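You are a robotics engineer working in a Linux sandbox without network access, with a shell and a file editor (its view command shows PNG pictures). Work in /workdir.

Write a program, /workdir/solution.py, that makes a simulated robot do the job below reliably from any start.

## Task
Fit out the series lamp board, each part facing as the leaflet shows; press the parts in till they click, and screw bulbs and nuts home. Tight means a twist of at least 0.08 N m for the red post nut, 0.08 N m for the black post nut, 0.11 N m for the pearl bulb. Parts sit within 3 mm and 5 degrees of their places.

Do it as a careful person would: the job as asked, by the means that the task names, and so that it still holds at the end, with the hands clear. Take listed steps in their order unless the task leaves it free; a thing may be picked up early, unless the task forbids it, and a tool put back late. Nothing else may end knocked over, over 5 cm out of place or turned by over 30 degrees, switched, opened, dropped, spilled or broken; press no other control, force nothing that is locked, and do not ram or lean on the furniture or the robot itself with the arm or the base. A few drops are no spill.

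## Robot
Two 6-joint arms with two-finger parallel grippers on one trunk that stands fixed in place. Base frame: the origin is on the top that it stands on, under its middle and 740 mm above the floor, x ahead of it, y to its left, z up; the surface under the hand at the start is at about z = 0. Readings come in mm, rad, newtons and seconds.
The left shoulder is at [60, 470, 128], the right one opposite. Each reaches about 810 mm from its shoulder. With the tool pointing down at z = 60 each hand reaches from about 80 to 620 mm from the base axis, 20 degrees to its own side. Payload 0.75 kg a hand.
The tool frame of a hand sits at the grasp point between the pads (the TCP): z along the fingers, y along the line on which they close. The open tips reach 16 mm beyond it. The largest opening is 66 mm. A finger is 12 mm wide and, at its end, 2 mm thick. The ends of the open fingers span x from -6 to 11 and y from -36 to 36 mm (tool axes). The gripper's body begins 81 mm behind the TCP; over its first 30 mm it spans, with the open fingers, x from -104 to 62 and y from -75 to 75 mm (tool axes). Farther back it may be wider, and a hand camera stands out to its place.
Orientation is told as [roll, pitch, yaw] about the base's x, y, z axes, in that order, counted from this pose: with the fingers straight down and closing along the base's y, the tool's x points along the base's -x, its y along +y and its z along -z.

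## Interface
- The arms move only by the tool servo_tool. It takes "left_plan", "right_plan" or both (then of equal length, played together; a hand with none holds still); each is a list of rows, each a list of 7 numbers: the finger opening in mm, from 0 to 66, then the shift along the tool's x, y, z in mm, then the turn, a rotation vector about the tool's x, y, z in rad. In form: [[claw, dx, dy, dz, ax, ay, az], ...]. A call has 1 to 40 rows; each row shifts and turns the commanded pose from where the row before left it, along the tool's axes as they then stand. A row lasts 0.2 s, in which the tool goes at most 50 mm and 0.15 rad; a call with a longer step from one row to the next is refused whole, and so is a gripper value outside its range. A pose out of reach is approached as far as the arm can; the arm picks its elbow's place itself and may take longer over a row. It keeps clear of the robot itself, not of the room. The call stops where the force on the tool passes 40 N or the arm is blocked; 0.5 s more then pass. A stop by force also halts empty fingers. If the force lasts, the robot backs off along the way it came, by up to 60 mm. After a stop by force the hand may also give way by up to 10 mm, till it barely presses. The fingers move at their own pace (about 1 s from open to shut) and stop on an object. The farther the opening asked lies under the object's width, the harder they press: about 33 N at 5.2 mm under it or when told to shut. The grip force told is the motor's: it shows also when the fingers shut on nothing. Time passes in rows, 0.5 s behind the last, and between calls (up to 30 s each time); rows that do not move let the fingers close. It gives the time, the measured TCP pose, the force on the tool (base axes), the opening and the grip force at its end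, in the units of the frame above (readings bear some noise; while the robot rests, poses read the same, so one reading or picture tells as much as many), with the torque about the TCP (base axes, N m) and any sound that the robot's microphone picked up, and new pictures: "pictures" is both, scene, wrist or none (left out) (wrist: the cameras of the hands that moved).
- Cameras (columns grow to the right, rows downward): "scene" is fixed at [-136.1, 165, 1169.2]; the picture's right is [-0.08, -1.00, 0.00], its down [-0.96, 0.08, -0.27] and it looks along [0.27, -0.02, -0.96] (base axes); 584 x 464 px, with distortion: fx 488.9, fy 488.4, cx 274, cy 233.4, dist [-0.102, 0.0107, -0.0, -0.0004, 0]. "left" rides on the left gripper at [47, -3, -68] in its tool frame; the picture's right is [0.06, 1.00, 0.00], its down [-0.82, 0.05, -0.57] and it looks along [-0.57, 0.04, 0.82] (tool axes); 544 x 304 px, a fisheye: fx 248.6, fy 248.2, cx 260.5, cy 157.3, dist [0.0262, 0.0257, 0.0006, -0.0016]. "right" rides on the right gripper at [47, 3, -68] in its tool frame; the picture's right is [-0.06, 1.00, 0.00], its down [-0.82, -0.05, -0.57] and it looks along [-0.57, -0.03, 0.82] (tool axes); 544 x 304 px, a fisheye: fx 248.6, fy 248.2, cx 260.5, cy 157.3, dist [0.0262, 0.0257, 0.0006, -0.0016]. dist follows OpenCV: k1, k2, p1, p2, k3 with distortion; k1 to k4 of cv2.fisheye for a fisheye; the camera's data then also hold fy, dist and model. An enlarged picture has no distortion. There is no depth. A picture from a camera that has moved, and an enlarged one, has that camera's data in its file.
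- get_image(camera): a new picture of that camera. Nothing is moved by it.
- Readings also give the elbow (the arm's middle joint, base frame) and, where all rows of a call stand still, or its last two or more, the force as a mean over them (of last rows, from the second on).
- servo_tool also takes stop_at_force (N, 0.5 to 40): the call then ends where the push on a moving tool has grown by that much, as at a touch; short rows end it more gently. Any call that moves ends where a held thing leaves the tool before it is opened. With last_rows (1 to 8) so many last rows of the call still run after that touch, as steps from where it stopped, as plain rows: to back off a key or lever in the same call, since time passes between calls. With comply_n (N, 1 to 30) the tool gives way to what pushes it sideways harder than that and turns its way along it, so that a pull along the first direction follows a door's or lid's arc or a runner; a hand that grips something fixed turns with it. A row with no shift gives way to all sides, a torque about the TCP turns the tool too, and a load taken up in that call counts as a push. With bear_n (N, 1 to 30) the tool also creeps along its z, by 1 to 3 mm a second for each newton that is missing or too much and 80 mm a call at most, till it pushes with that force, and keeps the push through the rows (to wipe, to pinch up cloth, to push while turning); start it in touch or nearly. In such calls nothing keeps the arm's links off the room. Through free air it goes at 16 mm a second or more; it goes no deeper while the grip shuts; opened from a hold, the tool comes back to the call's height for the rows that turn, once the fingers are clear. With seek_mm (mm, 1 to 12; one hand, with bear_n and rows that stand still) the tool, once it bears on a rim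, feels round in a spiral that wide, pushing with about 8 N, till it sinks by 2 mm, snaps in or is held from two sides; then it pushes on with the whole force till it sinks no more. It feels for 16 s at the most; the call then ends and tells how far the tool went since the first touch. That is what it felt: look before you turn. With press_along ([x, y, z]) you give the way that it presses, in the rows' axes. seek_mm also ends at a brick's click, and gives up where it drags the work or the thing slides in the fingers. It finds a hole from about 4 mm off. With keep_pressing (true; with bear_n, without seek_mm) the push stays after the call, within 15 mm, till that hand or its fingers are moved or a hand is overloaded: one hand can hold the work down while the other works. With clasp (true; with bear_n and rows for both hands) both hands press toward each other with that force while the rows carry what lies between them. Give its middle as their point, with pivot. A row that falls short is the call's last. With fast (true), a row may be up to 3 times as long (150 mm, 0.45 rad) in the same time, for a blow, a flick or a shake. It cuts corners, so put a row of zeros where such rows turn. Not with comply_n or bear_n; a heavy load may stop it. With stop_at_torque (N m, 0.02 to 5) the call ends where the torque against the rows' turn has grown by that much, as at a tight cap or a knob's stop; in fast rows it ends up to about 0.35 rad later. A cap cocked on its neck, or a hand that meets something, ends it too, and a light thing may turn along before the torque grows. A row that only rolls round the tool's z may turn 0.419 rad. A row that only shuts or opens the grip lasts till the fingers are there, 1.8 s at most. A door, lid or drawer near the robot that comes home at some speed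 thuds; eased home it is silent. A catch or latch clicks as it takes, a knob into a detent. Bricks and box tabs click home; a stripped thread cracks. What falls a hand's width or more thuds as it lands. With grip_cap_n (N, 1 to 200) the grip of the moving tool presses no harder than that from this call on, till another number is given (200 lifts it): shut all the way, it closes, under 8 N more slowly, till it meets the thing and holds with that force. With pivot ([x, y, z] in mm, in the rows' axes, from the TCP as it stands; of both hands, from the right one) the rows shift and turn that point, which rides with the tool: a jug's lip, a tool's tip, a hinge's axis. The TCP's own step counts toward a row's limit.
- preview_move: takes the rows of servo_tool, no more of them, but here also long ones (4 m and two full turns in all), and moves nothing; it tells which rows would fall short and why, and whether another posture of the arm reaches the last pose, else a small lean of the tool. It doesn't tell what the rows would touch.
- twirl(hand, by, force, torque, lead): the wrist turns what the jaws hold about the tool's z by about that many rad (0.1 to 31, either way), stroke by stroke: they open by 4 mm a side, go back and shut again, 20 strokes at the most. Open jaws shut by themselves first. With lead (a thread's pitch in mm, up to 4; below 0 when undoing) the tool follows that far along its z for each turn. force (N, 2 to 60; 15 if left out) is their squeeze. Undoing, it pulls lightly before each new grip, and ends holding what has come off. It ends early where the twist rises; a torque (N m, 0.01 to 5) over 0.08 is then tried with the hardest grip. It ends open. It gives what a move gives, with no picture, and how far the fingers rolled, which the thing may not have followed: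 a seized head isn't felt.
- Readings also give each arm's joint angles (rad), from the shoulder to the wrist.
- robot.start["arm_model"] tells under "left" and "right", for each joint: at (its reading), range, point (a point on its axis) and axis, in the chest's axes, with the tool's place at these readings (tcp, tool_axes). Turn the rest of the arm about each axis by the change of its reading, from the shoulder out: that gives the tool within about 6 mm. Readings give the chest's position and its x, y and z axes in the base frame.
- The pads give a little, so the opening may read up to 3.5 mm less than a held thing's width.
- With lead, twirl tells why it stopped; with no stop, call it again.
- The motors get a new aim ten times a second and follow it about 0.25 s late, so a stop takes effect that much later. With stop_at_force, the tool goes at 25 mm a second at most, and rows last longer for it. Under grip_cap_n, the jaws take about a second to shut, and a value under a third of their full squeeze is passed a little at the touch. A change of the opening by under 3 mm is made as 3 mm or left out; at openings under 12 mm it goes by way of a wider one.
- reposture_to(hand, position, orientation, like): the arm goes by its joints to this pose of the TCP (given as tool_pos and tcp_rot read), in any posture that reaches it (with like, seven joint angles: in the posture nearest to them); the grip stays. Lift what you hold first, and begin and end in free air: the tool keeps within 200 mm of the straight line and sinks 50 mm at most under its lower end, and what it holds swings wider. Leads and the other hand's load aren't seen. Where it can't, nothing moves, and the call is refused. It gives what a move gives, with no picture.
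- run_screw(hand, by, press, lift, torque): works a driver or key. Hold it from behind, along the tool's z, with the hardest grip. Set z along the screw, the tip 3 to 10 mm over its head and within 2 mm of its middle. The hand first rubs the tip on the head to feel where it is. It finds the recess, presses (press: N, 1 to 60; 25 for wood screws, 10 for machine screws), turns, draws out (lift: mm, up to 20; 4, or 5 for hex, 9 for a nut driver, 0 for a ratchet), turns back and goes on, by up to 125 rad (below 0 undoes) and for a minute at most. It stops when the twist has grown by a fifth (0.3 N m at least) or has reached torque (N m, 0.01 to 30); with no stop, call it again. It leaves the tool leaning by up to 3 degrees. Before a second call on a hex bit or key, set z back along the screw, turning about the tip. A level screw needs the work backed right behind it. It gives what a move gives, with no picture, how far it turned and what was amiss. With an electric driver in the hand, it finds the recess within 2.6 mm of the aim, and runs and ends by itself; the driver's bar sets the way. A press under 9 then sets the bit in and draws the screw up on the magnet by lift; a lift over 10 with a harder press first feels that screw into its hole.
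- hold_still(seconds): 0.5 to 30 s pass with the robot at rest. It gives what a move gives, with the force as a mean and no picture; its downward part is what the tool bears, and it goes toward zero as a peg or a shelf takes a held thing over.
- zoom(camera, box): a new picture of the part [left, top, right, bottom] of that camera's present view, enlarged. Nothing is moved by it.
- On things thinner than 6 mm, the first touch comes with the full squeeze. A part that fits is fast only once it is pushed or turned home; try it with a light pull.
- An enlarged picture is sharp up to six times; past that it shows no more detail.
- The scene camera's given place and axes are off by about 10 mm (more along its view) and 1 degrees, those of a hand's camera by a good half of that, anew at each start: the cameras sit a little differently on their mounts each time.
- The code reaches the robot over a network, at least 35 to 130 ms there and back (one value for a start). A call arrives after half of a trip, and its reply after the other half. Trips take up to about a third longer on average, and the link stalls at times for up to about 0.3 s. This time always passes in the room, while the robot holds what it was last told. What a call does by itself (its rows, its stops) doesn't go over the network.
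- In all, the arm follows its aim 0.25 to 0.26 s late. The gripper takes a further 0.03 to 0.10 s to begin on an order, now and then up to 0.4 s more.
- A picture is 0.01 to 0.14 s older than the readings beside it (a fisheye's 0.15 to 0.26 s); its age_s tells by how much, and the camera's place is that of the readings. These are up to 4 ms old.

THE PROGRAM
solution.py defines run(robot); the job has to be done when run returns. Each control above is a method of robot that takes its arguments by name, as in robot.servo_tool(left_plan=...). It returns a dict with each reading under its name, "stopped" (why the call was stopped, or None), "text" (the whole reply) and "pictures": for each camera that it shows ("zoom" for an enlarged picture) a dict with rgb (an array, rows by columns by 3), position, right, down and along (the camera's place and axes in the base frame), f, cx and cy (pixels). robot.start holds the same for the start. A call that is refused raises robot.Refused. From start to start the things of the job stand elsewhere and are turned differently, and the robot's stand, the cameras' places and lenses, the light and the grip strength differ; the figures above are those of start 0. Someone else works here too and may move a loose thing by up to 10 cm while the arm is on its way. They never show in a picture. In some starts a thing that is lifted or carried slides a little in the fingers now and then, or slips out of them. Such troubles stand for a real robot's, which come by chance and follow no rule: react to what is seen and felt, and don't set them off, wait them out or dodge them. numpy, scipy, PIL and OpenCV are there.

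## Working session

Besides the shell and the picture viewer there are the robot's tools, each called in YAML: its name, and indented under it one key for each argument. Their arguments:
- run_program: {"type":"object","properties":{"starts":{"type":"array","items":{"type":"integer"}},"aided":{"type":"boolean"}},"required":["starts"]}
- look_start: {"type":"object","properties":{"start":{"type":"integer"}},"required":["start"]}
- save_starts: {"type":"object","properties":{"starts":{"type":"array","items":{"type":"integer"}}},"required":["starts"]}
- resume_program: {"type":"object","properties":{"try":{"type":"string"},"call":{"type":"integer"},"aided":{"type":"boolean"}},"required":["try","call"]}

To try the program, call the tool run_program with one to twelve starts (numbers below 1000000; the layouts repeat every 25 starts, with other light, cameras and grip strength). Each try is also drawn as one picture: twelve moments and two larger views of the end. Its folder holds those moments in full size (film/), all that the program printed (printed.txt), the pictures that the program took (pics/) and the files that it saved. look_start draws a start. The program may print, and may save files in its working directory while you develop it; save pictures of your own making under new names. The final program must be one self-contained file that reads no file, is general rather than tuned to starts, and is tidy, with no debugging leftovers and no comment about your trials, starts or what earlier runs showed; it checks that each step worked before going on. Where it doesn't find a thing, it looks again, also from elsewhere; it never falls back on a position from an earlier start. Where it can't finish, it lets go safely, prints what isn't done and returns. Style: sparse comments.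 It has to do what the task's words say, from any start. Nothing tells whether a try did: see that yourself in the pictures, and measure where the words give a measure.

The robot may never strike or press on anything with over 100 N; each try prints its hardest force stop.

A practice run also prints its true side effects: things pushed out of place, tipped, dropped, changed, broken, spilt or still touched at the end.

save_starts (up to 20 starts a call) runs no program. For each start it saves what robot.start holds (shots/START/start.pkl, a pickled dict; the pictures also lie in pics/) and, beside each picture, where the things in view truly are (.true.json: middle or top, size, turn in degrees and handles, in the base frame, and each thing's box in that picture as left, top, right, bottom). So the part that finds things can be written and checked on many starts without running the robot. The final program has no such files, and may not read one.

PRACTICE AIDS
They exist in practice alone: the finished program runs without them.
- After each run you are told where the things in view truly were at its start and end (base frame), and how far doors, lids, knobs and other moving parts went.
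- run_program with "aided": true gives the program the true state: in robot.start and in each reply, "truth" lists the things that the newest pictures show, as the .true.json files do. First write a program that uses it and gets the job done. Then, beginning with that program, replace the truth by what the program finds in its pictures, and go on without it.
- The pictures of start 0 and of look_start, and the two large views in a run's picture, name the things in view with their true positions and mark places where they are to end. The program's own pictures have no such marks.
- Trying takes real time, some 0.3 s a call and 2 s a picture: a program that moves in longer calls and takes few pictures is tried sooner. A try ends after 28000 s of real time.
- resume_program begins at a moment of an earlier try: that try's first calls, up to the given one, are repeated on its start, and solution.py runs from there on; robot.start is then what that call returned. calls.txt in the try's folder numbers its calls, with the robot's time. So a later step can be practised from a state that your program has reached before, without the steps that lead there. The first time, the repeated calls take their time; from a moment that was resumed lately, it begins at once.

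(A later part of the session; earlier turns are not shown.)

```bash
cd /workdir && cat src/a_head.py src/b_shapes.py src/c_view.py
```

```text
"""Fits out the series lamp board, guided by edge models of its parts in the camera pictures."""
from functools import lru_cache

import cv2
import numpy as np
from scipy import ndimage
from scipy.spatial.transform import Rotation

# Lengths are in mm, angles in rad, poses are 4 x 4 matrices.

UP = np.array([0.0, 0.0, 1.0])
DOWN_AXES = np.diag([-1.0, 1.0, -1.0])


def pose(p=(0, 0, 0), rot=None):
    T = np.eye(4)
    T[:3, 3] = p
    if rot is not None:
        T[:3, :3] = rot
    return T


def turn(w):
    return cv2.Rodrigues(np.asarray(w, float))[0]


def rotvec(rot):
    return Rotation.from_matrix(rot[:3, :3]).as_rotvec()


def flat(x, y, yaw=0.0, z=0.0):
    return pose((x, y, z), turn((0, 0, yaw)))


def shift(x=0.0, y=0.0, z=0.0):
    return pose((x, y, z))


def twist(v):
    return pose(v[:3], turn(v[3:6]))


def untwist(T):
    return np.r_[T[:3, 3], rotvec(T)]


def inv(T):
    return pose(-T[:3, :3].T @ T[:3, 3], T[:3, :3].T)


def apply(T, points):
    return np.asarray(points, float) @ T[:3, :3].T + T[:3, 3]


def unit(v):
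    return v / np.maximum(np.linalg.norm(v, axis=-1, keepdims=True), 1e-12)


def norm(v):
    return float(np.linalg.norm(v))


def wrap(a, period=2 * np.pi):
    return (a + period / 2) % period - period / 2


def yaw_of(T):
    return float(np.arctan2(T[1, 0], T[0, 0]))


def tilt_of(T):
    return float(np.arccos(np.clip(abs(T[2, 2]), 0, 1)))


# ---------------------------------------------------------------- shapes

COLOURS = {
    "table": (118, 118, 110), "wood": (128, 84, 56), "pit": (75, 48, 32), "white": (222, 218, 210),
    "cream": (225, 215, 180), "red": (205, 50, 35), "black": (42, 42, 42), "teal": (68, 136, 142),
    "brass": (170, 130, 35), "steel": (150, 150, 150), "bore": (15, 15, 15), "well": (130, 112, 70),
    "beech": (165, 130, 70), "finger": (35, 34, 33), "shade": (45, 70, 72),
}
MATERIAL = {name: i for i, name in enumerate(COLOURS)}
PALETTE = np.array(list(COLOURS.values()), float)


def rect(w, l, z, x=0.0, y=0.0):
    return np.array([[x + a * w / 2, y + b * l / 2, z] for a, b in ((1, 1), (-1, 1), (-1, -1), (1, -1))], float)


def ring(d, z, x=0.0, y=0.0, n=28):
    a = np.arange(n) * 2 * np.pi / n
    r = d / 2 * (1 + np.pi ** 2 / (3 * n * n))
    return np.c_[x + r * np.cos(a), y + r * np.sin(a), np.full(n, float(z))]


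class Solid:
    """A convex body lofted through rings of corners, lowest first; `lines` names the rings that show as edges."""

    def __init__(self, rings, material, lines=None, uprights=True, walls=None):
        V = self.rings = np.array(rings, float)
        self.material, self.uprights, self.walls = material, uprights, walls
        self.lines = range(len(V)) if lines is None else lines
        nxt = np.roll(V, -1, 1)
        sides = unit(np.cross(nxt[1:] - V[:-1], V[1:] - nxt[:-1]))
        caps = unit(np.cross(V[[0, -1]], nxt[[0, -1]]).sum(1)) * [[-1], [1]]
        self.normals = np.r_[sides.reshape(-1, 3), caps]
        self.offsets = (self.normals * np.r_[V[:-1].reshape(-1, 3), V[[0, -1], 0]]).sum(1)
        self.materials = np.array([MATERIAL[walls or material]] * (len(self.normals) - 1) + [MATERIAL[material]])
        self.centre = V.reshape(-1, 3).mean(0)
        self.radius = np.linalg.norm(V - self.centre, axis=2).max() + 0.01
        n = V.shape[1]
        faces = np.r_[np.tile(caps[0], (1, n, 1)), sides, np.tile(caps[1], (1, n, 1))]
        edges = [np.c_[V[k], nxt[k], faces[k], faces[k + 1]] for k in self.lines]
        if uprights:
            edges += [np.c_[V[k], V[k + 1], np.roll(sides[k], 1, 0), sides[k]] for k in range(len(V) - 1)]
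        self.edges = np.concatenate(edges) if edges else np.zeros((0, 12))

    def moved(self, T):
        return Solid(apply(T, self.rings), self.material, self.lines, self.uprights, self.walls)


def box(w, l, z0, z1, material, x=0.0, y=0.0, **kw):
    return Solid([rect(w, l, z0, x, y), rect(w, l, z1, x, y)], material, **kw)


def drum(d, z0, z1, material, x=0.0, y=0.0, n=28, **kw):
    return Solid([ring(d, z0, x, y, n), ring(d, z1, x, y, n)], material, **kw)


def decal(corners, material):
    return Solid([corners - 0.05 * UP, corners + 0.03 * UP], material, lines=[1], uprights=False)


class Shape:
    """Convex solids with points strung along their edges."""

    def __init__(self, solids, spacing=1.0):
        self.solids = solids
        self.edges = np.concatenate([s.edges for s in solids])
        length = np.linalg.norm(self.edges[:, 3:6] - self.edges[:, :3], axis=1)
        count = np.where(length > 0.3, np.maximum(np.round(length / spacing), 1), 0).astype(int)
        self.edge = np.repeat(np.arange(len(count)), count)
        self.part = np.concatenate([(np.arange(c) + 0.5) / c for c in count if c])[:, None]
        e = self.edges[self.edge]
        self.points = e[:, :3] + self.part * (e[:, 3:6] - e[:, :3])
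        self.tangents = unit(e[:, 3:6] - e[:, :3])
        self.faces = e[:, 6:9], e[:, 9:12]
        self.smooth = (e[:, 6:9] * e[:, 9:12]).sum(1) > 0.93

    def cast(self, origin, rays):
        """Depth, material and normal where each ray first meets the shape."""
        depth = np.full(len(rays), np.inf)
        material = np.full(len(rays), -1)
        normal = np.zeros((len(rays), 3))
        for s in self.solids:
            c = s.centre - origin
            near = np.flatnonzero(c @ c - np.maximum(rays @ c, 0) ** 2 < s.radius ** 2)
            if not len(near):
                continue
            slope = rays[near] @ s.normals.T
            t = (s.offsets - s.normals @ origin) / np.where(np.abs(slope) < 1e-9, 1e-9, slope)
            enter = np.where(slope <= -1e-9, t, -np.inf)
            face = enter.argmax(1)
            t0 = enter[np.arange(len(near)), face]
            hit = (t0 < np.where(slope > -1e-9, t, np.inf).min(1)) & (t0 > 0) & (t0 < depth[near])
            k = near[hit]
            depth[k], material[k], normal[k] = t0[hit], s.materials[face[hit]], s.normals[face[hit]]
        return depth, material, normal


# ---------------------------------------------------------------- pictures and edge fitting

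NUDGE = np.array([0.05] * 3 + [0.001] * 3)


class View:
    """A picture with its lens; points are given in the camera's own axes."""

    def __init__(self, pic):
        self.rgb = np.ascontiguousarray(pic["rgb"])
        self.image = cv2.GaussianBlur(self.rgb.astype(np.float32), (0, 0), 0.7)
        self.size = np.array(self.rgb.shape[1::-1])
        self.f = np.array([pic["f"], pic.get("fy", pic["f"])], float)
        self.c = np.array([pic["cx"], pic["cy"]], float)
        self.dist = np.array(pic.get("dist", np.zeros(5)), float)
        self.fisheye = pic.get("model") == "fisheye"
        u, _, vt = np.linalg.svd(np.array([pic["right"], pic["down"], pic["along"]], float).T)
        self.told = pose(pic["position"], u @ vt)
        self.layers = {}

    def project(self, P):
        k = self.dist
        if self.fisheye:
            r = np.maximum(np.hypot(P[..., 0], P[..., 1]), 1e-9)
            a = np.arctan2(r, P[..., 2])
            b = a * a
            return P[..., :2] * (a * (1 + b * (k[0] + b * (k[1] + b * (k[2] + b * k[3])))) / r)[..., None] * self.f + self.c
        xy = P[..., :2] / np.maximum(P[..., 2:], 1e-3)
        if k.any():
            x, y = xy[..., 0], xy[..., 1]
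            b = np.minimum(x * x + y * y, 1.5)
            g = 1 + b * (k[0] + b * (k[1] + b * k[4]))
            xy = np.stack([x * g + 2 * k[2] * x * y + k[3] * (b + 2 * x * x),
                           y * g + k[2] * (b + 2 * y * y) + 2 * k[3] * x * y], -1)
        return xy * self.f + self.c

    def rays(self, uv):
        K = np.array([[self.f[0], 0, self.c[0]], [0, self.f[1], self.c[1]], [0, 0, 1]])
        uv = np.asarray(uv, float).reshape(-1, 1, 2)
        if self.fisheye:
            xy = cv2.fisheye.undistortPoints(uv, K, self.dist[:4])
        else:
            xy = cv2.undistortPoints(uv, K, self.dist)
        return unit(np.c_[xy[:, 0], np.ones(len(uv))])

    def inside(self, uv, margin=3):
        return ((uv > margin) & (uv < self.size - 1 - margin)).all(-1)

    def sample(self, uv):
        uv = uv.astype(np.float32)
        return cv2.remap(self.image, uv[..., 0], uv[..., 1], cv2.INTER_LINEAR, borderMode=cv2.BORDER_REPLICATE)

    def slopes(self, grain):
        """The change of colour along columns and rows, in a picture `grain` times as coarse."""
        if grain not in self.layers:
            small = cv2.resize(self.image, None, fx=1 / grain, fy=1 / grain, interpolation=cv2.INTER_AREA)
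            small = cv2.GaussianBlur(small, (0, 0), 0.8)
            gain = np.sqrt(140 / (small.mean(2, keepdims=True) + 20))
            layer = np.concatenate(np.gradient(small, axis=(1, 0)), 2) * gain
            layer[[0, -1]] = layer[:, [0, -1]] = 0
            self.layers[grain] = layer
        return self.layers[grain]


class Outline:
    """The edge points of a shape that a view should show, with the change of colour across each."""

    def __init__(self, view, shape, T, others=(), ground="table", limit=900):
        eye = inv(T)[:3, 3]
        sight = shape.points - eye
        a, b = ((sight * n).sum(1) < 0 for n in shape.faces)
        P = apply(T, shape.points)
        k = np.flatnonzero(np.where(shape.smooth, a != b, a | b) & (P[:, 2] > 10) & view.inside(view.project(P)))
        if len(k) > 2 * limit:
            k = k[np.linspace(0, len(k) - 1, 2 * limit).astype(int)]
        span = np.linalg.norm(sight[k], axis=1)
        across = np.cross(sight[k] / span[:, None], shape.tangents[k])
        step = unit(across) * np.maximum(0.2, 1.2 * span / view.f[0])[:, None]
        rays = unit(np.r_[sight[k] + step, sight[k] - step])
        depth, material, normal = shape.cast(eye, rays)
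        own = np.isfinite(depth)
        hidden = np.zeros(len(rays), bool)
        for other, To in others:
            rel = inv(To) @ T
            d, m, _ = other.cast(apply(rel, eye), rays @ rel[:3, :3].T)
            front = d < depth
            hidden |= d < np.tile(span, 2) - 1.0
            depth[front], material[front], own[front] = d[front], m[front], False
        material[material < 0] = MATERIAL[ground]
        depth = np.minimum(depth, 1e5).reshape(2, -1)
        material, normal = material.reshape(2, -1), normal.reshape(2, -1, 3)
        slack = 1.0 + 4 * np.linalg.norm(step, axis=1)
        seen = (depth.max(0) > span - slack) & (depth.min(0) > span - 3 * slack) & own.reshape(2, -1).any(0)
        seen &= ~hidden.reshape(2, -1).any(0) & (np.linalg.norm(across, axis=1) > 0.3)
        crease = (normal[0] * normal[1]).sum(1) < 0.85
        seen &= (material[0] != material[1]) | crease | (np.abs(depth[0] - depth[1]) > 2 * slack)
        self.index = k[seen]
        self.points, self.step = shape.points[self.index], step[seen]
        self.tangents = shape.tangents[self.index]
        change = (PALETTE[material[0]] - PALETTE[material[1]])[seen]
        self.contrast = np.linalg.norm(change, axis=1)
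        self.change = np.where(self.contrast[:, None] > 45, unit(change), 3 ** -0.5)
        self.trust = np.where(self.contrast > 45, 1.0, 0.35)

    def __len__(self):
        return len(self.index)

    def place(self, view, T):
        self.uv = view.project(apply(T, self.points))
        along = unit(view.project(apply(T, self.points + 0.1 * self.tangents)) - self.uv)
        normal = along[:, ::-1] * [1, -1]
        side = ((view.project(apply(T, self.points + self.step)) - self.uv) * normal).sum(1)
        self.normal = normal * np.where(side < 0, -1, 1)[:, None]
        return along

    def search(self, view, T, reach):
        """Looks across each edge point for the few likeliest edges within `reach` pixels."""
        along = self.place(view, T)
        s = np.arange(-int(reach) - 2, int(reach) + 3, dtype=float)
        line = self.uv[:, None] + s[:, None] * self.normal[:, None]
        profile = sum(view.sample(line + t * along[:, None]) for t in (-1.5, 0, 1.5)) / 3
        level = (profile[:, 2:] + profile[:, :-2]).mean(2, keepdims=True) / 2
        grad = (profile[:, 2:] - profile[:, :-2]) / 2 * np.sqrt(140 / (level + 20))
        size = np.linalg.norm(grad, axis=2)
        agree = (grad * self.change[:, None]).sum(2)
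        power = np.where(self.contrast[:, None] > 45, np.maximum(agree, 0.1 * size), size)
        power *= view.inside(line[:, 1:-1], 1)
        lo, mid, hi = power[:, :-2], power[:, 1:-1], power[:, 2:]
        peaks = np.where((mid > lo) & (mid >= hi), mid, 0)
        best = np.argsort(-peaks, 1)[:, :4]
        lo, mid, hi, peaks = (np.take_along_axis(v, best, 1) for v in (lo, mid, hi, peaks))
        self.offset = s[2:-2][best] + np.clip(0.5 * (lo - hi) / np.minimum(lo - 2 * mid + hi, -1e-6), -0.5, 0.5)
        knee = 4 + self.contrast[:, None] / 16
        self.strength = peaks ** 2 / (peaks ** 2 + knee ** 2)

    def misfit(self, moved, blur):
        """Soft match of the points, shifted by `moved` pixels: the offsets still to go and their weights."""
        r = self.offset - moved[:, None]
        w = self.strength * np.exp(-0.5 * (r / blur) ** 2)
        total = w.sum(1)
        return (w * r).sum(1) / np.maximum(total, 1e-9), self.trust * total / (total + 0.25)

    def moved(self, view, T):
        return ((view.project(apply(T, self.points)) - self.uv) * self.normal).sum(1)

    def support(self, view, T, blur=1.2):
        r = self.offset - self.moved(view, T)[:, None]
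        return (self.strength * np.exp(-0.5 * (r / blur) ** 2)).max(1)


class Fit:
    def __init__(self, T, score=0.0, count=0, info=None):
        self.T, self.score, self.count = T, score, count
        self.info = np.zeros((6, 6)) if info is None else info


def fit_pose(view, shape, T, spread, reach, prior=None, others=(), ground="table", about=(0, 0, 0)):
    """Draws a shape's pose in the camera's axes onto the edges of the picture.

    `spread` tells how far it may lie from `prior` along and about the shape's own axes, through the point `about`.
    """
    C = pose(about)
    Ci = inv(C)
    prior = T if prior is None else prior
    stiff = np.diag(1 / np.square(spread))
    reach, last = max(reach, 3.0), False
    while True:
        line = Outline(view, shape, T, others, ground)
        if len(line) < 12:
            return Fit(T)
        line.search(view, T, reach)
        J = np.stack([line.moved(view, T @ C @ twist(d) @ Ci) for d in np.diag(NUDGE)], 1) / NUDGE
        away = untwist(Ci @ inv(prior) @ T @ C)
        x = np.zeros(6)
        for blur in np.geomspace(reach / 2, max(reach / 6, 0.8), 8):
            r, w = line.misfit(J @ x, blur)
            # Neighbouring points share their errors, so they count as fewer.
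            w = w / (max(blur, 1.0) ** 2 * max(1.0, len(line) / 150))
            info = (J.T * w) @ J
            x = x + np.linalg.solve(info + stiff, J.T @ (w * r) - stiff @ (away + x))
        T = T @ C @ twist(x) @ Ci
        if last:
            score = (line.support(view, T) * line.trust).sum() / line.trust.sum()
            return Fit(T, float(score), len(line), info)
        last = reach <= 3.0
        reach = max(3.0, reach * 0.5)


def likely_shifts(view, line, T, reach, count=3):
    """The shifts of an outline over the picture, up to `reach` pixels, at which it lies best on edges."""
    grain = max(1, int(round(reach / 12)))
    slopes = view.slopes(grain)
    line.place(view, T)
    k = np.unique(np.linspace(0, len(line) - 1, 160).astype(int))
    steps = np.arange(-int(reach / grain) - 1, int(reach / grain) + 2)
    u, v = np.round((line.uv[k] + 0.5) / grain - 0.5).astype(int).T
    u = np.clip(u[:, None, None] + steps[None, None, :], 0, slopes.shape[1] - 1)
    v = np.clip(v[:, None, None] + steps[None, :, None], 0, slopes.shape[0] - 1)
    weights = (line.normal[k, :, None] * line.change[k, None, :]).reshape(-1, 6).astype(np.float32)
    power = np.einsum("kvuc,kc->kvu", slopes[v, u], weights)
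    power = np.where(line.contrast[k, None, None] > 45, np.maximum(power, 0), power) ** 2
    total = np.tensordot(line.trust[k], power / (power + (4 + line.contrast[k, None, None] / 16) ** 2), 1)
    total /= line.trust[k].sum()
    v, u = np.nonzero((total == ndimage.maximum_filter(total, 3)) & (total >= 0.6 * total.max()))
    best = np.argsort(-total[v, u])[:count]
    return [(total[v[i], u[i]], steps[[u[i], v[i]]] * float(grain)) for i in best], grain


def shifted(view, line, T, pixels, spread, about):
    """The least unlikely change of the pose T that moves its outline by so many pixels."""
    C = pose(about)
    points = line.points[::max(1, len(line) // 40)]
    uv = view.project(apply(T, points))
    J = np.stack([(view.project(apply(T @ C @ twist(d) @ inv(C), points)) - uv).ravel() for d in np.diag(NUDGE)], 1)
    J = J / NUDGE * spread
    loose = len(points) * (1 + 0.05 * norm(pixels)) ** 2
    x = np.linalg.solve(J.T @ J + loose * np.eye(6), J.T @ np.tile(pixels, len(points)))
    return T @ C @ twist(x * spread) @ inv(C)


def find_pose(view, shape, T, spread, reach, others=(), ground="table", about=(0, 0, 0), count=3):
    """Like fit_pose, from a guess that may be `reach` pixels off."""
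    line = Outline(view, shape, T, others, ground, 200)
    if len(line) < 12:
        return Fit(T)
    shifts, grain = likely_shifts(view, line, T, reach, count)
    best = Fit(T)
    for _, pixels in shifts:
        start = shifted(view, line, T, pixels, spread, about)
        fit = fit_pose(view, shape, start, spread, max(4.0 * grain, 0.3 * reach), T, others, ground, about)
        if fit.score > best.score:
            best = fit
        if best.score > 0.68:
            break
    return best
```

```bash
cd /workdir && cat src/d_models.py src/e_kin.py src/f_calib.py
```

```text
# ---------------------------------------------------------------- the board, its parts and the fingers

TOP = 48.0


def board_solids():
    S = [box(360, 200, 0, TOP, "wood", lines=[1], uprights=False), decal(rect(110.2, 40.2, TOP, 110, -62), "cream")]
    S += [decal(rect(19.6, 34.6, TOP, x, -62), "pit") for x in (-135, -107, -79, -51)]
    S += [decal(rect(41.6, 34.6, TOP, -12, -62), "pit"), decal(ring(42.5, TOP, 68, 63), "pit"),
          decal(rect(38.6, 38.6, TOP, 138, 63), "pit")]
    for x in (-140, -70, 0):
        S += [drum(52, TOP, 55.6, "cream", x, 63), drum(38, 55.6, 76, "cream", x, 63, lines=[1]),
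              decal(ring(26.6, 76, x, 63), "well")]
    for x in (-135, -60):
        S += [box(53.7, 25.7, TOP, 59.7, "white", x, 4), decal(rect(34.6, 12.6, 59.7, x, 4), "pit")]
    S += [drum(5, TOP, 58, "steel", 20, 4, 12, lines=[], uprights=False)]
    S += [decal(ring(2.4, TOP, 20 + 19 * np.sin(a), 4 + 19 * np.cos(a), 10), "white") for a in 0.698 * np.arange(4)]
    for x, colour in ((85, "red"), (140, "black")):
        stud = [ring(d, z, x, 4, 12) for d, z in ((6, 53), (6, 63), (4, 65))]
        S += [drum(21, TOP, 53, colour, x, 4), Solid(stud, "brass", lines=[0, 2])]
    return S


def module_solids(extra=0.0):
    body = [rect(22 + extra, 39.9, 12.5), rect(22 + extra, 39.9, 21.9), rect(19.5 + extra, 37.7, 24)]
    return [box(19 + extra, 34, 0, 11, "black", lines=[], uprights=False), box(26 + extra, 46, 11, 12.5, "white"),
            Solid(body, "white")]


def switch_solids():
    def sloped(corners):
        return corners + np.outer(26.05 + 0.113 * corners[:, 1], UP)

    return module_solids() + [Solid([rect(16, 31.4, 23), sloped(rect(16, 31.4, 0))], "white", lines=[1]),
                              Solid([sloped(rect(8, 3.7, z, 0, 11.65)) for z in (-0.1, 0.25)], "red", [1], False)]


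def socket_solids():
    holes = ((7.1, 0, 10.5), (5.4, 9.5, -9), (5.4, -9.5, -9))
    return module_solids(22) + [decal(ring(d, 24, x, y, 16), "bore") for d, x, y in holes]


def cover_solids():
    ends = [-92.0] + [x + s * 11.3 for x in (-67, -39, -11, 17) for s in (-1, 1)] + [33.7, 78.3, 92.0]
    bars = [(184, 8.7, 0, s * 24.65) for s in (1, -1)] + [(b - a, 40.6, (a + b) / 2, 0) for a, b in zip(ends[::2], ends[1::2])]
    return [box(w, l, 0, 9, "teal", x, y, lines=[1], uprights=False, walls="shade") for w, l, x, y in bars]


def voltmeter_solids():
    return [drum(42, 0, 12, "black", lines=[], uprights=False),
            Solid([ring(50.4, 12), ring(50.4, 23.9), ring(48.3, 25.2)], "black"),
            decal(ring(43.8, 25.2, n=40), "cream"), box(26, 7.8, 25.2, 25.9, "black", 0, -11.8)]


def ammeter_solids():
    return [box(38, 38, 0, 12, "black", lines=[], uprights=False), box(47.8, 47.8, 11.8, 25.3, "black"),
            decal(rect(42.8, 42.8, 26), "cream"), decal(rect(25.5, 7.8, 26.15, 0, -11.4), "black")]


def knob_solids():
    return [Solid([ring(26, 0), ring(26, 10), ring(23, 18)], "black"), decal(rect(2.3, 9.5, 18, 0, 6.7), "white")]


def fuse_solids():
    return [box(34, 12, 0, 10, "brass", lines=[], uprights=False), box(45.6, 17.6, 10, 14.8, "white"),
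            box(35.4, 13.5, 14.8, 28.8, "white")]


def rack_solids():
    return [box(220, 50, 0, 20, "beech")] + [decal(ring(28.6, 20, x), "pit") for x in (-75, 0, 75)]


def bulb_solids():
    globe = [ring(44.4 * np.cos(a), 52.7 + 22.2 * np.sin(a)) for a in np.radians(np.linspace(-42, 86, 11))]
    return [Solid([ring(22, 0), ring(24.6, 2), ring(24.6, 23.6)], "steel", lines=[0, 1]),
            Solid([ring(25.8, 23.6), ring(32.5, 37.8)], "white", lines=[0]), Solid(globe, "white", lines=range(1, 11))]


def nut_solids(colour):
    return [drum(16.6, 0, 17, colour), decal(ring(6.3, 17, n=16), "bore")]


def finger_solids(opening):
    sections = ((35.8, 17.3, -30, -0.7, 13.25), (10, 1.55, 16, 3, 0.68))
    return [Solid([rect(w, l, z, x, s * (opening / 2 + y)) for w, l, z, x, y in sections], "finger", lines=[1])
            for s in (1, -1)]


class Kind:
    """A sort of thing, the ways to hold it, and its places on the board.

    It looks the same after a turn by `period` (0: any turn). Its bottom meets the board at the height `entry` and
    is home at `seat`. A grip is (turn, width, height of the contact, length of finger beyond the contact).
    """

    def __init__(self, name, solids, hue, period=2 * np.pi, grips=(), places=(), entry=TOP, seat=TOP, thread=None):
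        self.name, self.hue, self.period, self.grips, self.places = name, hue, period, grips, places
        self.entry, self.seat, self.thread = entry, seat, thread
        corners = np.concatenate([s.rings.reshape(-1, 3) for s in solids])
        self.size = np.r_[2 * np.abs(corners[:, :2]).max(0), corners[:, 2].max()]
        self.middle = UP * self.size[2] / 2
        self.round = len(solids[0].rings[0]) > 4
        self.shape = Shape(solids, float(np.clip(self.size.max() / 55, 0.4, 1.5)))
        self.corners = np.r_[rect(*self.size[:2], 0), rect(*self.size)]

    def yaws(self, step):
        return np.arange(0, max(self.period - 1e-6, 1e-6), step)

    def lookalike_turns(self):
        """The turns after which only its marks tell a difference."""
        return [] if self.round else self.yaws(np.pi / 2 if abs(self.size[0] - self.size[1]) < 5 else np.pi)[1:]


def square_grips(across_y, across_x, height):
    return [(k * np.pi / 2, across_x if k % 2 else across_y, height, 4.0) for k in range(4)]


def round_grips(width, height, depth, count=16):
    return [(k * 2 * np.pi / count, width, height, depth) for k in range(count)]


SWITCH = Kind("switch module", switch_solids(), "light", grips=square_grips(40, 22, 18.5),
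              places=[(-135, -62), (-107, -62), (-79, -62)], seat=37)
PILOT = Kind("pilot lamp module", module_solids() + [box(16.8, 32.8, 24, 25.3, "red")], "light", np.pi,
             square_grips(40, 22, 18.5), [(-51, -62)], seat=37)
SOCKET = Kind("three-pin module", socket_solids(), "light", grips=square_grips(40, 44, 18.5), places=[(-12, -62)],
              seat=37)
COVER = Kind("cover plate", cover_solids(), "teal", grips=[(0, 58, 5.5, 3), (np.pi, 58, 5.5, 3)],
             places=[(-68, -62)], entry=61)
VOLTMETER = Kind("voltmeter", voltmeter_solids(), "light", grips=round_grips(50.4, 19, 4.5), places=[(68, 63)], seat=36)
AMMETER = Kind("ammeter", ammeter_solids(), "light", grips=square_grips(48, 48, 19), places=[(138, 63)], seat=36)
KNOB = Kind("knob", knob_solids(), "dark", grips=round_grips(26, 7.5, 4), places=[(20, 4)], entry=58, seat=48)
FUSE = Kind("fuse carrier", fuse_solids(), "light", np.pi, square_grips(13.5, 35.4, 21.5), [(-135, 4), (-60, 4)],
            entry=60, seat=50)
RED_NUT = Kind("red nut", nut_solids("red"), "red", 0, round_grips(16.6, 10, 5), [(85, 4)], 65, 53, (1.0, 0.13))
BLACK_NUT = Kind("black nut", nut_solids("black"), "dark", 0, round_grips(16.6, 10, 5), [(140, 4)], 65, 53, (1.0, 0.13))
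BULB = Kind("bulb", bulb_solids(), "light", 0, round_grips(45, 52.5, 10) + round_grips(45, 52.5, 26),
            [(-70, 63), (-140, 63), (0, 63)], 76, 58, (3.6, 0.17))
RACK = Kind("rack", rack_solids(), "yellow", np.pi)

STEPS = [[SWITCH, PILOT, SOCKET], [COVER], [VOLTMETER, AMMETER], [KNOB, FUSE], [RED_NUT, BLACK_NUT], [BULB]]
KINDS = [kind for step in STEPS for kind in step] + [RACK]
LEAFLET = Shape([box(1, 420, 0, 297, "white").moved(twist([0, 0, 0, 0, np.pi / 6, 0]))], 8.0)


# ---------------------------------------------------------------- arm geometry

UPPER_ARM, FOREARM, HAND = np.array([60.0, 0.0, 300.0]), 300.0, 200.0
JOINT_RANGE = np.array([[-3.054, 3.054], [-1.815, 1.221], [0.035, 3.106], [-3.054, 3.054], [-1.832, 2.199], [-3.054, 3.054]])


class Chain:
    """The nominal kinematics of one arm."""

    def __init__(self, side):
        self.sign = 1.0 if side == "right" else -1.0
        self.shoulder = np.array([60.0, -470.0 * self.sign, 128.0])

    def frames(self, q):
        s = self.sign
        T, out = pose(self.shoulder), []
        links = ((0, 0, 0), (0, 0, 0), UPPER_ARM, (0, 0, FOREARM), (0, 0, 0), (0, 0, 0))
        for link, axis, a in zip(links, ((0, 0, s), (0, 1, 0), (0, 1, 0), (0, 0, s), (0, 1, 0), (0, 0, s)), q):
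            T = T @ pose(link, turn(np.array(axis) * a))
            out.append(T)
        return out + [T @ shift(z=HAND)]

    def forward(self, q):
        return self.frames(q)[-1]

    def inverse(self, T):
        """Joint angles with the elbow up; for a pose out of reach the arm is stretched toward it."""
        w = T[:3, 3] - HAND * T[:3, 2] - self.shoulder
        a, b = norm(UPPER_ARM), FOREARM
        d = np.clip(norm(w), 30, a + b - 1e-3)
        heading, lean = np.arctan2(w[1], w[0]), np.arctan2(np.hypot(w[0], w[1]), w[2])
        q2 = lean - np.arccos((a * a + d * d - b * b) / (2 * a * d)) - np.arctan2(UPPER_ARM[0], UPPER_ARM[2])
        fore = lean + np.arccos((b * b + d * d - a * a) / (2 * b * d))
        M = (turn((0, 0, heading)) @ turn((0, fore, 0))).T @ T[:3, :3]
        s = self.sign
        return np.array([s * heading, q2, fore - q2, s * np.arctan2(M[1, 2], M[0, 2]),
                         np.arccos(np.clip(M[2, 2], -1, 1)), s * np.arctan2(M[2, 1], -M[2, 0])])


def gravity_torques(frames):
    """Rough torques of the arm's weight about its second to fifth joints (N m)."""
    masses = ((1, (30, 0, 150), 1.0), (2, (0, 0, 150), 0.8), (4, (0, 0, 80), 0.8))
    torques = []
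    for j, axis in ((1, 1), (2, 1), (3, 2), (4, 1)):
        lever = sum(m * (apply(frames[k], c) - frames[j][:3, 3]) for k, c, m in masses if k >= min(j, 4))
        torques.append(0.00981 * (lever[0] * frames[j][1, axis] - lever[1] * frames[j][0, axis]))
    return np.array(torques)


class Calibration:
    """Where a hand and its camera truly are for a reading, learnt from sightings of the board and the fingers."""

    # Spreads of the joint offsets, the camera's mount, the arm's base and the sag of four joints.
    PRIOR = np.r_[0.01, 0.03, 0.03, [0.04] * 3, 6, 5, 8, [0.008] * 3, 30, 30, 2, 0.004, 0.004, 0.04, [0.002] * 4]

    def __init__(self, chain, mount):
        self.chain, self.told_mount = chain, mount
        self.x = np.zeros(len(self.PRIOR))
        self.sightings = []

    def mount(self, x=None):
        x = self.x if x is None else x
        return pose(self.told_mount[:3, 3] + x[6:9], turn(x[9:12]) @ self.told_mount[:3, :3])

    def tool(self, q, x=None):
        x = self.x if x is None else x
        bent = q + x[:6]
        bent[1:5] += x[18:] * gravity_torques(self.chain.frames(q))
        return self.base(x) @ self.chain.forward(bent)

    def base(self, x=None):
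        x = self.x if x is None else x
        return pose(self.chain.shoulder) @ twist(x[12:18]) @ pose(-self.chain.shoulder)

    def joints(self, T):
        """The joint angles to be read when the tool truly stands at T."""
        bent = self.chain.inverse(inv(self.base()) @ T)
        q = bent - self.x[:6]
        q[1:5] -= self.x[18:] * gravity_torques(self.chain.frames(q))
        return q

    def add(self, q, frame, fit, about, floor):
        """Notes a fitted thing that stands at `frame` in the room, or in the tool's axes if q is None."""
        C = pose(about)
        seen, known = fit.T @ C, inv(frame @ C)
        cov = np.linalg.inv(fit.info + np.diag([1e-4] * 3 + [1.0] * 3)) + np.diag(np.square(floor))
        white = np.linalg.cholesky(np.linalg.inv(cov)).T

        def error(x):
            camera = self.mount(x) if q is None else self.tool(q, x) @ self.mount(x)
            return white @ untwist(known @ camera @ seen)

        self.sightings.append([error, None])
        self.solve(len(self.sightings) < 8)

    def solve(self, afresh):
        for _ in range(3 if afresh else 1):
            H, b = np.eye(len(self.x)), -self.x / self.PRIOR
            for s in self.sightings:
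                e = s[0](self.x)
                if afresh or s[1] is None:
                    s[1] = np.stack([s[0](self.x + 0.01 * d) - e for d in np.diag(self.PRIOR)], 1) * 100
                w = 1.0 if afresh else min(1.0, 4 / max(norm(e), 1e-6))
                H, b = H + w * s[1].T @ s[1], b - w * s[1].T @ e
            self.x = self.x + self.PRIOR * np.linalg.solve(H, b)
```

```bash
cd /workdir && cat src/g_arm.py src/h_room.py src/i_detect.py
```

```text
# ---------------------------------------------------------------- moving an arm

TIP = np.array([0.0, 0.0, 16.0])
FULL_STRETCH = 602.0


class Setback(Exception):
    """A step didn't work and has to be begun anew."""


def upright(p, yaw):
    """The tool pointing down at p; at yaw 0 its camera is on the robot's side."""
    return pose(p, turn((0, 0, yaw)) @ DOWN_AXES)


def between(A, B, t):
    return pose(A[:3, 3] + t * (B[:3, 3] - A[:3, 3]), A[:3, :3] @ turn(t * rotvec(inv(A) @ B)))


class Eye:
    """A camera whose place in the room is `self.camera`."""

    def __init__(self, robot, name):
        self.robot, self.name = robot, name
        self.lens = View(robot.start["pictures"][name])

    def look(self, points=None, widest=150):
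        """A new picture, enlarged round the given points of the room."""
        if points is None:
            reply = self.robot.get_image(camera=self.name)
        else:
            uv = self.lens.project(apply(inv(self.camera), points))
            lo, hi = np.maximum(uv.min(0), 0), np.minimum(uv.max(0), self.lens.size)
            half = float(np.clip((hi - lo).max() / 2, 45, widest))
            middle = np.clip((lo + hi) / 2, half, self.lens.size - half)
            reply = self.robot.zoom(camera=self.name, box=[int(v) for v in np.r_[middle - half, middle + half]])
        return View(next(iter(reply["pictures"].values())))

    def in_the_way(self):
        return []


class Arm(Eye):
    """Poses given to an arm are true ones. Its commands lead each joint by what friction and weight take."""

    def __init__(self, robot, side):
        super().__init__(robot, side)
        self.chain = Chain(side)
        self.take(robot.start)
        self.calibration = Calibration(self.chain, inv(self.read) @ self.lens.told)
        self.claw, self.aim, self.knows_fingers = 66.0, None, False
        self.sight_fingers(self.lens)

    def take(self, reply):
        self.reply = reply
        rot = Rotation.from_euler("xyz", reply[self.name + "_tcp_rot"]).as_matrix() @ DOWN_AXES
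        self.read = pose(reply[self.name + "_tool_pos"], rot)
        self.q = self.chain.inverse(self.read)
        self.opening = reply[self.name + "_opening"]

    def relax(self):
        """Commands the very pose that is read, so that the arm stops pushing."""
        position, orientation, like = (self.reply[self.name + key] for key in ("_tool_pos", "_tcp_rot", "_joint angles"))
        self.aim = self.read
        try:
            self.take(self.robot.reposture_to(hand=self.name, position=position, orientation=orientation, like=like))
        except self.robot.Refused as refusal:
            dbg("      relax refused", refusal)
        self.heading, self.bias, self.moved = np.zeros(6), np.zeros(6), np.zeros(6, bool)

    @property
    def tool(self):
        return self.calibration.tool(self.q)

    @property
    def camera(self):
        return self.tool @ self.calibration.mount()

    @property
    def shoulder(self):
        return apply(self.calibration.base(), self.chain.shoulder)

    def stretch(self, T):
        """The wrist's distance from the shoulder."""
        return norm(apply(T, -HAND * UP) - self.shoulder)

    def within_reach(self, T, limit=FULL_STRETCH):
        """T, leaning about the fingertips as far as the arm's length asks for."""
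        tip = apply(T, TIP)
        axis = unit(np.cross(tip - self.shoulder, UP))
        for _ in range(6):
            excess = self.stretch(T) - limit
            if excess < 0.2:
                break
            T = pose(tip) @ pose(rot=turn(axis * min(excess / 190, 0.2))) @ pose(-tip) @ T
        return T

    def joints(self, T):
        return self.calibration.joints(self.within_reach(T))

    def friction(self, q):
        """How far each joint trails a command that moves on, and how far its load bends it."""
        load = gravity_torques(self.chain.frames(q))
        band = np.array([0.003, 0.0065 + 0.0019 * abs(load[0]), 0.0075, 0.003, 0.003, 0.003])
        return band, np.r_[0, 0.0028 * load[0], 0.0015 * load[1], 0, 0, 0]

    def rows(self, start, poses, longest=(48.0, 0.145)):
        rows = []
        for goal in poses:
            step = untwist(inv(start) @ goal)
            n = int(max(norm(step[:3]) / longest[0], norm(step[3:]) / longest[1])) + 1
            way = [between(start, goal, i / n) for i in range(n + 1)]
            rows += [[self.claw] + untwist(inv(a) @ b).tolist() for a, b in zip(way, way[1:])]
            start = goal
        return rows

    def still(self, count):
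        return [[self.claw, 0, 0, 0, 0, 0, 0]] * count

    def call(self, rows, **options):
        self.take(self.robot.servo_tool(**{self.name + "_plan": rows}, **options))
        return self.reply

    def follow(self, way, rest=1, takeup=1.0):
        """Goes through the joint angles in `way`, taking up each joint's slack where it turns round."""
        if self.aim is None:
            self.relax()
        start = at = self.q
        band, sag = self.friction(start)
        lead = self.chain.inverse(self.aim) - start + sag
        heading = np.where(self.moved, self.heading, np.clip((lead - self.bias) / band, -1, 1))
        bias, commands = lead - heading * band, []
        for q in way:
            pull = np.clip((q - at) / 0.002, -1, 1)
            heading = heading + takeup * np.abs(pull) * (np.sign(pull) - heading)
            bias = bias * np.exp(-np.abs(q - at).max() / 0.3)
            band, sag = self.friction(q)
            commands.append(self.chain.forward(q + heading * band - sag + bias))
            at = q
        rows = self.rows(self.aim, commands) + self.still(rest)
        self.aim = commands[-1]
        for i in range(0, len(rows), 40):
            reply = self.call(rows[i:i + 40])
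            if reply["stopped"] or "out of reach" in reply["text"]:
                dbg("      HALT", said(reply))
                self.relax()
                if reply["stopped"]:
                    raise Setback(reply["stopped"])
                return
        self.heading, self.bias, self.moved = heading, bias, np.abs(self.q - start) > 0.008
        track(self, start, way, heading, rest, len(rows))

    def line(self, T, step=30.0, start=None):
        start = self.tool if start is None else start
        d = untwist(inv(start) @ T)
        n = int(max(norm(d[:3]) / step, norm(d[3:]) / 0.12)) + 1
        return [self.joints(between(start, T, (i + 1) / n)) for i in range(n)]

    def move(self, T, step=30.0, rest=1):
        self.follow(self.line(T, step), rest)

    def settle(self, T, tolerance=0.6, height=1.0, tries=4, point=TIP):
        """Nudges the tool till its `point` is where it would be with the tool at T; gives the miss."""
        T = self.within_reach(T)
        for k in range(tries + 1):
            tool = self.tool
            miss = apply(T, point) - apply(tool, point)
            askew = norm(rotvec(inv(T) @ tool)) > 0.012
            if k == tries or (norm(miss[:2]) < tolerance and abs(miss[2]) < height and not askew):
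                dbg("      settled", k, miss)
                return miss
            self.follow([self.joints(T if askew else shift(*miss) @ tool)], takeup=0.6)

    def can_go(self, *poses):
        """Asks the robot whether the arm gets through these poses without meeting itself."""
        if self.aim is None:
            self.relax()
        q, way = self.chain.inverse(self.aim), []
        for T in poses:
            goal = self.joints(T)
            n = int(np.abs(goal - q).max() / 0.6) + 1
            way += [self.chain.forward(q + (goal - q) * (i + 1) / n) for i in range(n)]
            q = goal
        try:
            reply = self.robot.preview_move(**{self.name + "_plan": self.rows(self.aim, way, (1000.0, 3.0))})
        except self.robot.Refused:
            return True
        dbg("      preview", reply["text"][:150])
        return "meet" not in reply["text"]

    def grip(self, opening):
        self.claw = float(np.clip(opening, 0, 66))
        self.call(self.still(1))

    def bear(self, force, direction, rows=8, **options):
        """Presses along a direction of the room; tells whether something clicked."""
        along = (self.tool[:3, :3].T @ direction).tolist()
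        self.aim = None
        reply = self.call(self.still(rows), bear_n=force, press_along=along, **options)
        dbg("      bear", force, reply[self.name + "_force"], said(reply))
        return any(sound in str(reply.get("heard")) for sound in ("snap", "click"))

    def twirl(self, angle, **options):
        self.aim = None
        self.take(self.robot.twirl(hand=self.name, by=angle, **options))
        self.claw = min(self.opening, 66.0)
        dbg("      twirl", self.opening, said(self.reply))
        return self.reply["text"]

    def sight_fingers(self, view):
        """Learns the camera's place on the hand from the fingers in a picture."""
        (fingers, T), = self.in_the_way()
        fit = max((find_pose(view, fingers, shift(z=depth) @ T, np.array([4] * 3 + [0.005] * 3), 28, about=TIP)
                   for depth in (0, -7, 7, -14, 14)), key=lambda fit: fit.score)
        dbg("fingers", fit.score, deg(untwist(inv(T) @ fit.T)))
        if fit.score > 0.72:
            self.calibration.add(None, np.eye(4), fit, TIP, [0.3, 0.15, 0.3, 0.01, 0.005, 0.005])
            self.knows_fingers = True

    def look(self, points=None, widest=150):
        view = super().look(points, widest)
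        self.q = self.chain.inverse(view.told @ inv(self.calibration.told_mount))
        return view

    def in_the_way(self):
        return [(Shape(finger_solids(self.opening), 0.7), inv(self.calibration.mount()))]


# ---------------------------------------------------------------- keeping clear

class Block:
    """An obstacle: a box of half sizes `half`, grown sideways by `radius`."""

    def __init__(self, T, half, radius=0.0):
        self.T, self.half, self.radius = T, np.array(half, float), radius
        self.extent = np.abs(T[:3, :3]) @ (self.half + [radius, radius, 0])

    def distance(self, points):
        d = np.abs((points - self.T[:3, 3]) @ self.T[:3, :3]) - self.half
        side = np.hypot(*np.maximum(d[:, :2], 0).T) + np.minimum(d[:, :2].max(1), 0) - self.radius
        return np.hypot(np.maximum(side, 0), np.maximum(d[:, 2], 0)) + np.minimum(np.maximum(side, d[:, 2]), 0)


def block_round(corners, T, round_):
    lo, hi = corners.min(0), corners.max(0)
    half = (hi - lo) / 2
    return Block(T @ pose(lo + half), half * UP, half[0]) if round_ else Block(T @ pose(lo + half), half)


def blocks_of(solids, T):
    return [block_round(s.rings.reshape(-1, 3), T, len(s.rings[0]) > 4) for s in solids if np.ptp(s.rings[..., 2]) > 1]


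def post(p, radius, height):
    return Block(shift(p[0], p[1], height / 2), UP * height / 2, radius)


def gap(points, blocks, enough=30.0):
    """The least distance between the points and the blocks, as far as it matters."""
    lo, hi = points.min(0), points.max(0)
    for block in blocks:
        centre = block.T[:3, 3]
        if (np.maximum(lo - centre, centre - hi) - block.extent).max() < enough:
            enough = min(enough, float(block.distance(points).min()))
    return enough


@lru_cache
def hand_points(opening):
    """Points on the hand's surface, in the tool's axes."""
    points = []
    for back in (0, 5, 10, 16, 23, 31, 40, 50, 62, 78, 97):
        for x in np.linspace(-1, 1, 3 + back // 30) * (6 + 0.28 * back) + 2.5:
            for y in (0.1 * back, 2 + 0.445 * back):
                points += [(x, s * (opening / 2 + y), 16 - back) for s in (1, -1)]
    rim = [(62, 0), (62, 25), (30, 45), (25, 75), (0, 75), (-25, 75), (-35, 35), (-70, 25), (-104, 20), (-104, 0)]
    points += [(x, s * y, z) for x, y in rim for s in (1, -1) for z in (-81, -111, -150)]
    points += [(47, 0, -55), (65, 0, -62), (0, 0, -81), (-50, 0, -81)]
    return np.r_[np.array(points, float), ring(100, -190, n=8), ring(100, -240, n=8)]


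class Thing:
    """A loose thing as it was last seen."""

    def __init__(self, kind, T, quality=1.0, fit=None):
        self.kind, self.T, self.quality, self.fit = kind, T, quality, fit

    @property
    def middle(self):
        return apply(self.T, self.kind.middle)

    def block(self):
        return block_round(self.kind.corners, self.T, self.kind.round)


# ---------------------------------------------------------------- finding things in a picture

TABLE = np.array([[-70.0, -620.0], [680.0, 650.0]])


def on_plane(view, camera, uv, z=0.0):
    """Where the pixels' rays meet the level z; far away for rays that miss it."""
    rays = view.rays(uv) @ camera[:3, :3].T
    return camera[:3, 3] + rays * ((z - camera[2, 3]) / np.minimum(rays[:, 2], -1e-3))[:, None]


def from_above(view, camera, z, cell):
    """The picture laid out on the level z over the table: its colours, which cells are in view, and their places."""
    x, y = np.meshgrid(*(np.arange(a, b, cell) for a, b in TABLE.T), indexing="ij")
    places = np.stack([x, y, np.full_like(x, z)], -1)
    P = apply(inv(camera), places)
    uv = view.project(P)
    return view.sample(uv), view.inside(uv) & (P[..., 2] > 0.3 * np.linalg.norm(P, axis=-1)), places


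def table_colour(view, camera):
    colours, seen, _ = from_above(view, camera, 0.0, 8.0)
    colours = colours[seen]
    grey = colours[(colours.max(1) < 1.45 * colours.min(1)) & (colours.mean(1) > 55) & (colours.mean(1) < 200)]
    return np.median(grey, 0) if len(grey) > 20 else PALETTE[MATERIAL["table"]]


def find_board(view, camera, shape, others=()):
    """The board's fit in the camera's axes, sought all over the table by the colour of its wood."""
    cell = 5.0
    colours, seen, places = from_above(view, camera, TOP, cell)
    r, g, b = np.moveaxis(colours / table_colour(view, camera), -1, 0)
    wood = seen & (r > 1.25 * g) & (r > 1.4 * b) & (r < 2.6 * g)
    bare = seen & (np.abs(np.log((r + 0.01) / (b + 0.01))) < 0.15) & (g > 0.7) & (g < 1.3)
    votes = wood.astype(np.float32) - bare
    grid = np.stack(np.meshgrid(*[np.arange(-42, 43) * cell] * 2, indexing="ij"), -1)
    best = (0.0, np.eye(4))
    for yaw in np.arange(0, np.pi, np.pi / 60):
        inside = (np.abs(grid @ turn((0, 0, yaw))[:2, :2]) < (180, 100)).all(-1)
        total = cv2.filter2D(votes, -1, inside.astype(np.float32), borderType=cv2.BORDER_CONSTANT)
        k = np.unravel_index(total.argmax(), total.shape)
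        if total[k] > best[0]:
            best = (total[k], flat(*places[k][:2], yaw))
    guesses = [inv(camera) @ best[1] @ flat(0, 0, yaw) for yaw in (0, np.pi)]
    reach = 45 * view.f[0] / max(norm(guesses[0][:3, 3]), 100)
    fits = [find_pose(view, shape, T, np.array([30, 30, 20, 0.03, 0.03, 0.08]), reach, others, about=(0, 0, TOP))
            for T in guesses]
    return max(fits, key=lambda fit: fit.score)


def find_leaflet(view, camera):
    """The leaflet's pose by the white of its lower and side margins, and how plainly they show."""
    light = (view.image / table_colour(view, camera)).min(2)
    lean = twist([0, 0, 0, 0, np.pi / 6, 0])
    along, up = np.linspace(-200, 200, 25), np.linspace(10, 200, 12)
    border = [((y, 4), (y, -10)) for y in along] + [((s * 206, z), (s * 220, z)) for z in up for s in (1, -1)]
    border = apply(lean, np.pad(np.array(border), ((0, 0), (0, 0), (1, 0))))
    x, y = np.meshgrid(np.arange(380, 680, 5.0), np.arange(-330, 330, 5.0))
    spots = np.c_[x.ravel(), y.ravel(), np.zeros(x.size)]
    best = (0.0, None)
    for yaw in np.linspace(-0.08, 0.08, 5):
        uv = view.project(apply(inv(camera), spots[:, None, None] + border @ turn((0, 0, yaw)).T))
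        u, v = np.moveaxis(np.clip(np.round(uv), 0, view.size - 1).astype(int), -1, 0)
        inner, outer = np.moveaxis(light[v, u], -1, 0)
        score = (np.clip((inner - outer) / 0.3, -0.3, 1) * (inner > 1.25) * view.inside(uv).all(-1)).mean(1)
        if score.max() > best[0]:
            best = (float(score.max()), flat(*spots[score.argmax(), :2], yaw))
    return best


HUE_OF = {"white": "light", "cream": "light", "black": "dark", "bore": "dark", "red": "red", "teal": "teal",
          "beech": "yellow"}


def levels(view, camera):
    """The picture's colours as multiples of the table's nearby."""
    level = view.image / table_colour(view, camera)
    mean = level.mean(2)
    bare = (level.max(2) < 1.2 * level.min(2)) & (mean > 0.65) & (mean < 1.25)
    small = cv2.resize(np.dstack([mean * bare, bare]).astype(np.float32), (32, 32), interpolation=cv2.INTER_AREA)
    small = cv2.GaussianBlur(small, (0, 0), 2.5)
    return level / cv2.resize((small[..., 0] + 0.02) / (small[..., 1] + 0.02), tuple(view.size))[..., None]


def hues(level, lax=0.0):
    """Masks of the parts' colours; lax ones allow for glare and shade."""
    r, g, b = np.moveaxis(level, -1, 0)
    return {"light": (level.min(-1) > 1.22 - 0.22 * lax) & (r < 1.3 * g),
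            "dark": (level.max(-1) < 0.66 + 0.34 * lax) & ((g < 1.35 * r) & (r < 1.5 * g) | (lax > 0)),
            "red": (r > (1.9 - 0.72 * lax) * g) & (r > 0.6 - 0.3 * lax),
            "teal": np.minimum(g, b) > (1.3 - 0.15 * lax) * r,
            "yellow": (g > 1.3 * b) & (r > 1.08 * g) & (r < 1.5 * g)}


def likeness(view, level, kind, T, others, cells=72):
    """How well a thing's colours show where the pose T puts them, and nowhere round about."""
    uv = view.project(apply(T, kind.shape.points))
    if view.inside(uv, 0).mean() < 0.85:
        return 0.0
    pad = 0.2 * np.ptp(uv, axis=0).min()
    grid = np.stack(np.meshgrid(*np.linspace(uv.min(0) - pad, uv.max(0) + pad, cells).T), -1).reshape(-1, 2)
    rays = view.rays(grid)
    depth, material, normal = kind.shape.cast(inv(T)[:3, 3], rays @ T[:3, :3])
    plain = view.inside(grid, 0)
    for other, To in others:
        plain &= other.cast(inv(To)[:3, 3], rays @ To[:3, :3])[0] >= depth
    colours = level[tuple(np.clip(np.round(grid), 0, view.size - 1).astype(int).T[::-1])]
    masks, shares = hues(colours, 1.0), []
    masks["dark"] |= colours.max(1) < 0.75 * np.percentile(colours.max(1), 90)
    for name, hue in HUE_OF.items():
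        own = ndimage.binary_erosion((material == MATERIAL[name]).reshape(cells, -1)).ravel()
        own &= plain & (normal[:, 2] > 0.5) & (normal @ T[2, :3] < -0.3)
        if own.sum() >= 3:
            shares.append(masks[hue][own].mean())
    outside = plain & ~ndimage.binary_dilation((material >= 0).reshape(cells, -1), iterations=2).ravel()
    spill = hues(colours, -0.6 * (kind.hue == "dark"))[kind.hue][outside].sum() / max((material >= 0).sum(), 1)
    return float(min(min(shares, default=0.0) / 0.8, 1.0) * np.exp(-3 * spill))


def covered(view, others):
    """The pixels that known shapes take up."""
    mask = np.zeros(view.rgb.shape[:2], np.uint8)
    for shape, T in others:
        for solid in shape.solids:
            P = apply(T, solid.rings.reshape(-1, 3))
            if P[:, 2].min() > 5:
                cv2.fillConvexPoly(mask, cv2.convexHull(np.clip(view.project(P), -1e4, 1e4).astype(np.int32)), 1)
    return mask > 0


def patches(view, camera, level, others):
    """The patches of colour on the table that may be things: their area, hue, middle pixel and direction."""
    free = ~covered(view, others)
    for hue, mask in hues(level).items():
        mask = cv2.morphologyEx((mask & free).astype(np.uint8), cv2.MORPH_OPEN, np.ones((2, 2)))
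        for contour in cv2.findContours(mask, cv2.RETR_EXTERNAL, cv2.CHAIN_APPROX_NONE)[0]:
            hull = cv2.convexHull(contour)
            middle, size, angle = cv2.minAreaRect(on_plane(view, camera, hull, 15.0)[:, :2].astype(np.float32))
            if len(contour) > 20 and (TABLE[0] < middle).all() and (middle < TABLE[1]).all() and min(size) > 9:
                yaw = np.radians(angle) + (np.pi / 2 if size[1] > size[0] else 0)
                yield cv2.contourArea(hull), hue, view.project(apply(inv(camera), np.r_[middle, 15.0])), yaw


def identify(view, camera, level, others, guesses, reach=12.0):
    """The thing that best explains the picture, out of guesses (kind, pose in the room) up to `reach` mm off."""

    def spread(kind):
        return np.array([reach, reach, 5, 0.02, 0.02, 0.15 if kind.period else 0.001])

    def judge(kind, start, prior, pixels):
        fit = fit_pose(view, kind.shape, start, spread(kind), pixels, prior, others, about=kind.middle)
        like = likeness(view, level, kind, fit.T, others) if fit.score > 0.3 else 0.0
        return Thing(kind, camera @ fit.T, fit.score * (0.2 + 0.8 * like), fit)

    ranked, tried, best = [], [], None
    for kind, P in guesses:
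        T = inv(camera) @ P
        line = Outline(view, kind.shape, T, (), limit=70)
        if len(line) >= 20:
            shifts, grain = likely_shifts(view, line, T, max(reach * view.f[0] / norm(T[:3, 3]), 4), 1)
            ranked += [(score, kind, T, line, pixels, grain) for score, pixels in shifts]
    ranked.sort(key=lambda entry: -entry[0])
    for score, kind, T, line, pixels, grain in ranked:
        tried.append(kind)
        if tried.count(kind) <= 3 and score > 0.7 * ranked[0][0]:
            thing = judge(kind, shifted(view, line, T, pixels, spread(kind), kind.middle), T, 3.0 * grain + 2)
            first = thing.T
            for yaw in kind.lookalike_turns() if tried.count(kind) == 1 and thing.fit.score > 0.4 else ():
                turned = inv(camera) @ first @ flat(0, 0, yaw)
                thing = max(thing, judge(kind, turned, turned, 4.0), key=lambda thing: thing.quality)
            if best is None or thing.quality > best.quality:
                best = thing
    return best


def find_things(view, camera, others, known=(), kinds=KINDS):
    """The things standing on the table in a picture, but for those already known there."""
    level, found = levels(view, camera), []
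    for area, hue, pixel, yaw in sorted(patches(view, camera, level, others), key=lambda patch: -patch[0]):
        u, v = np.clip(pixel, 0, view.size - 1).astype(int)
        if covered(view, [(thing.kind.shape, inv(camera) @ thing.T) for thing in [*known, *found]])[v, u]:
            continue
        guesses = []
        for kind in kinds:
            x, y, _ = on_plane(view, camera, pixel, 0.7 * kind.size[2])[0]
            uv = view.project(apply(inv(camera) @ flat(x, y, yaw), kind.shape.points[::3]))
            if kind.hue == hue and 0.3 < area / cv2.contourArea(cv2.convexHull(uv.astype(np.float32))) < 2.2:
                guesses += [(kind, flat(x, y, yaw + a)) for a in kind.yaws(np.pi if kind.size[0] > 100 else np.pi / 12)]
        thing = identify(view, camera, level, others, guesses)
        if thing and thing.quality > 0.4:
            x, y, _ = on_plane(view, camera, view.project(apply(inv(camera), thing.middle)), thing.kind.middle[2])[0]
            found.append(Thing(thing.kind, flat(x, y, yaw_of(thing.T)), thing.quality))
    return found
```

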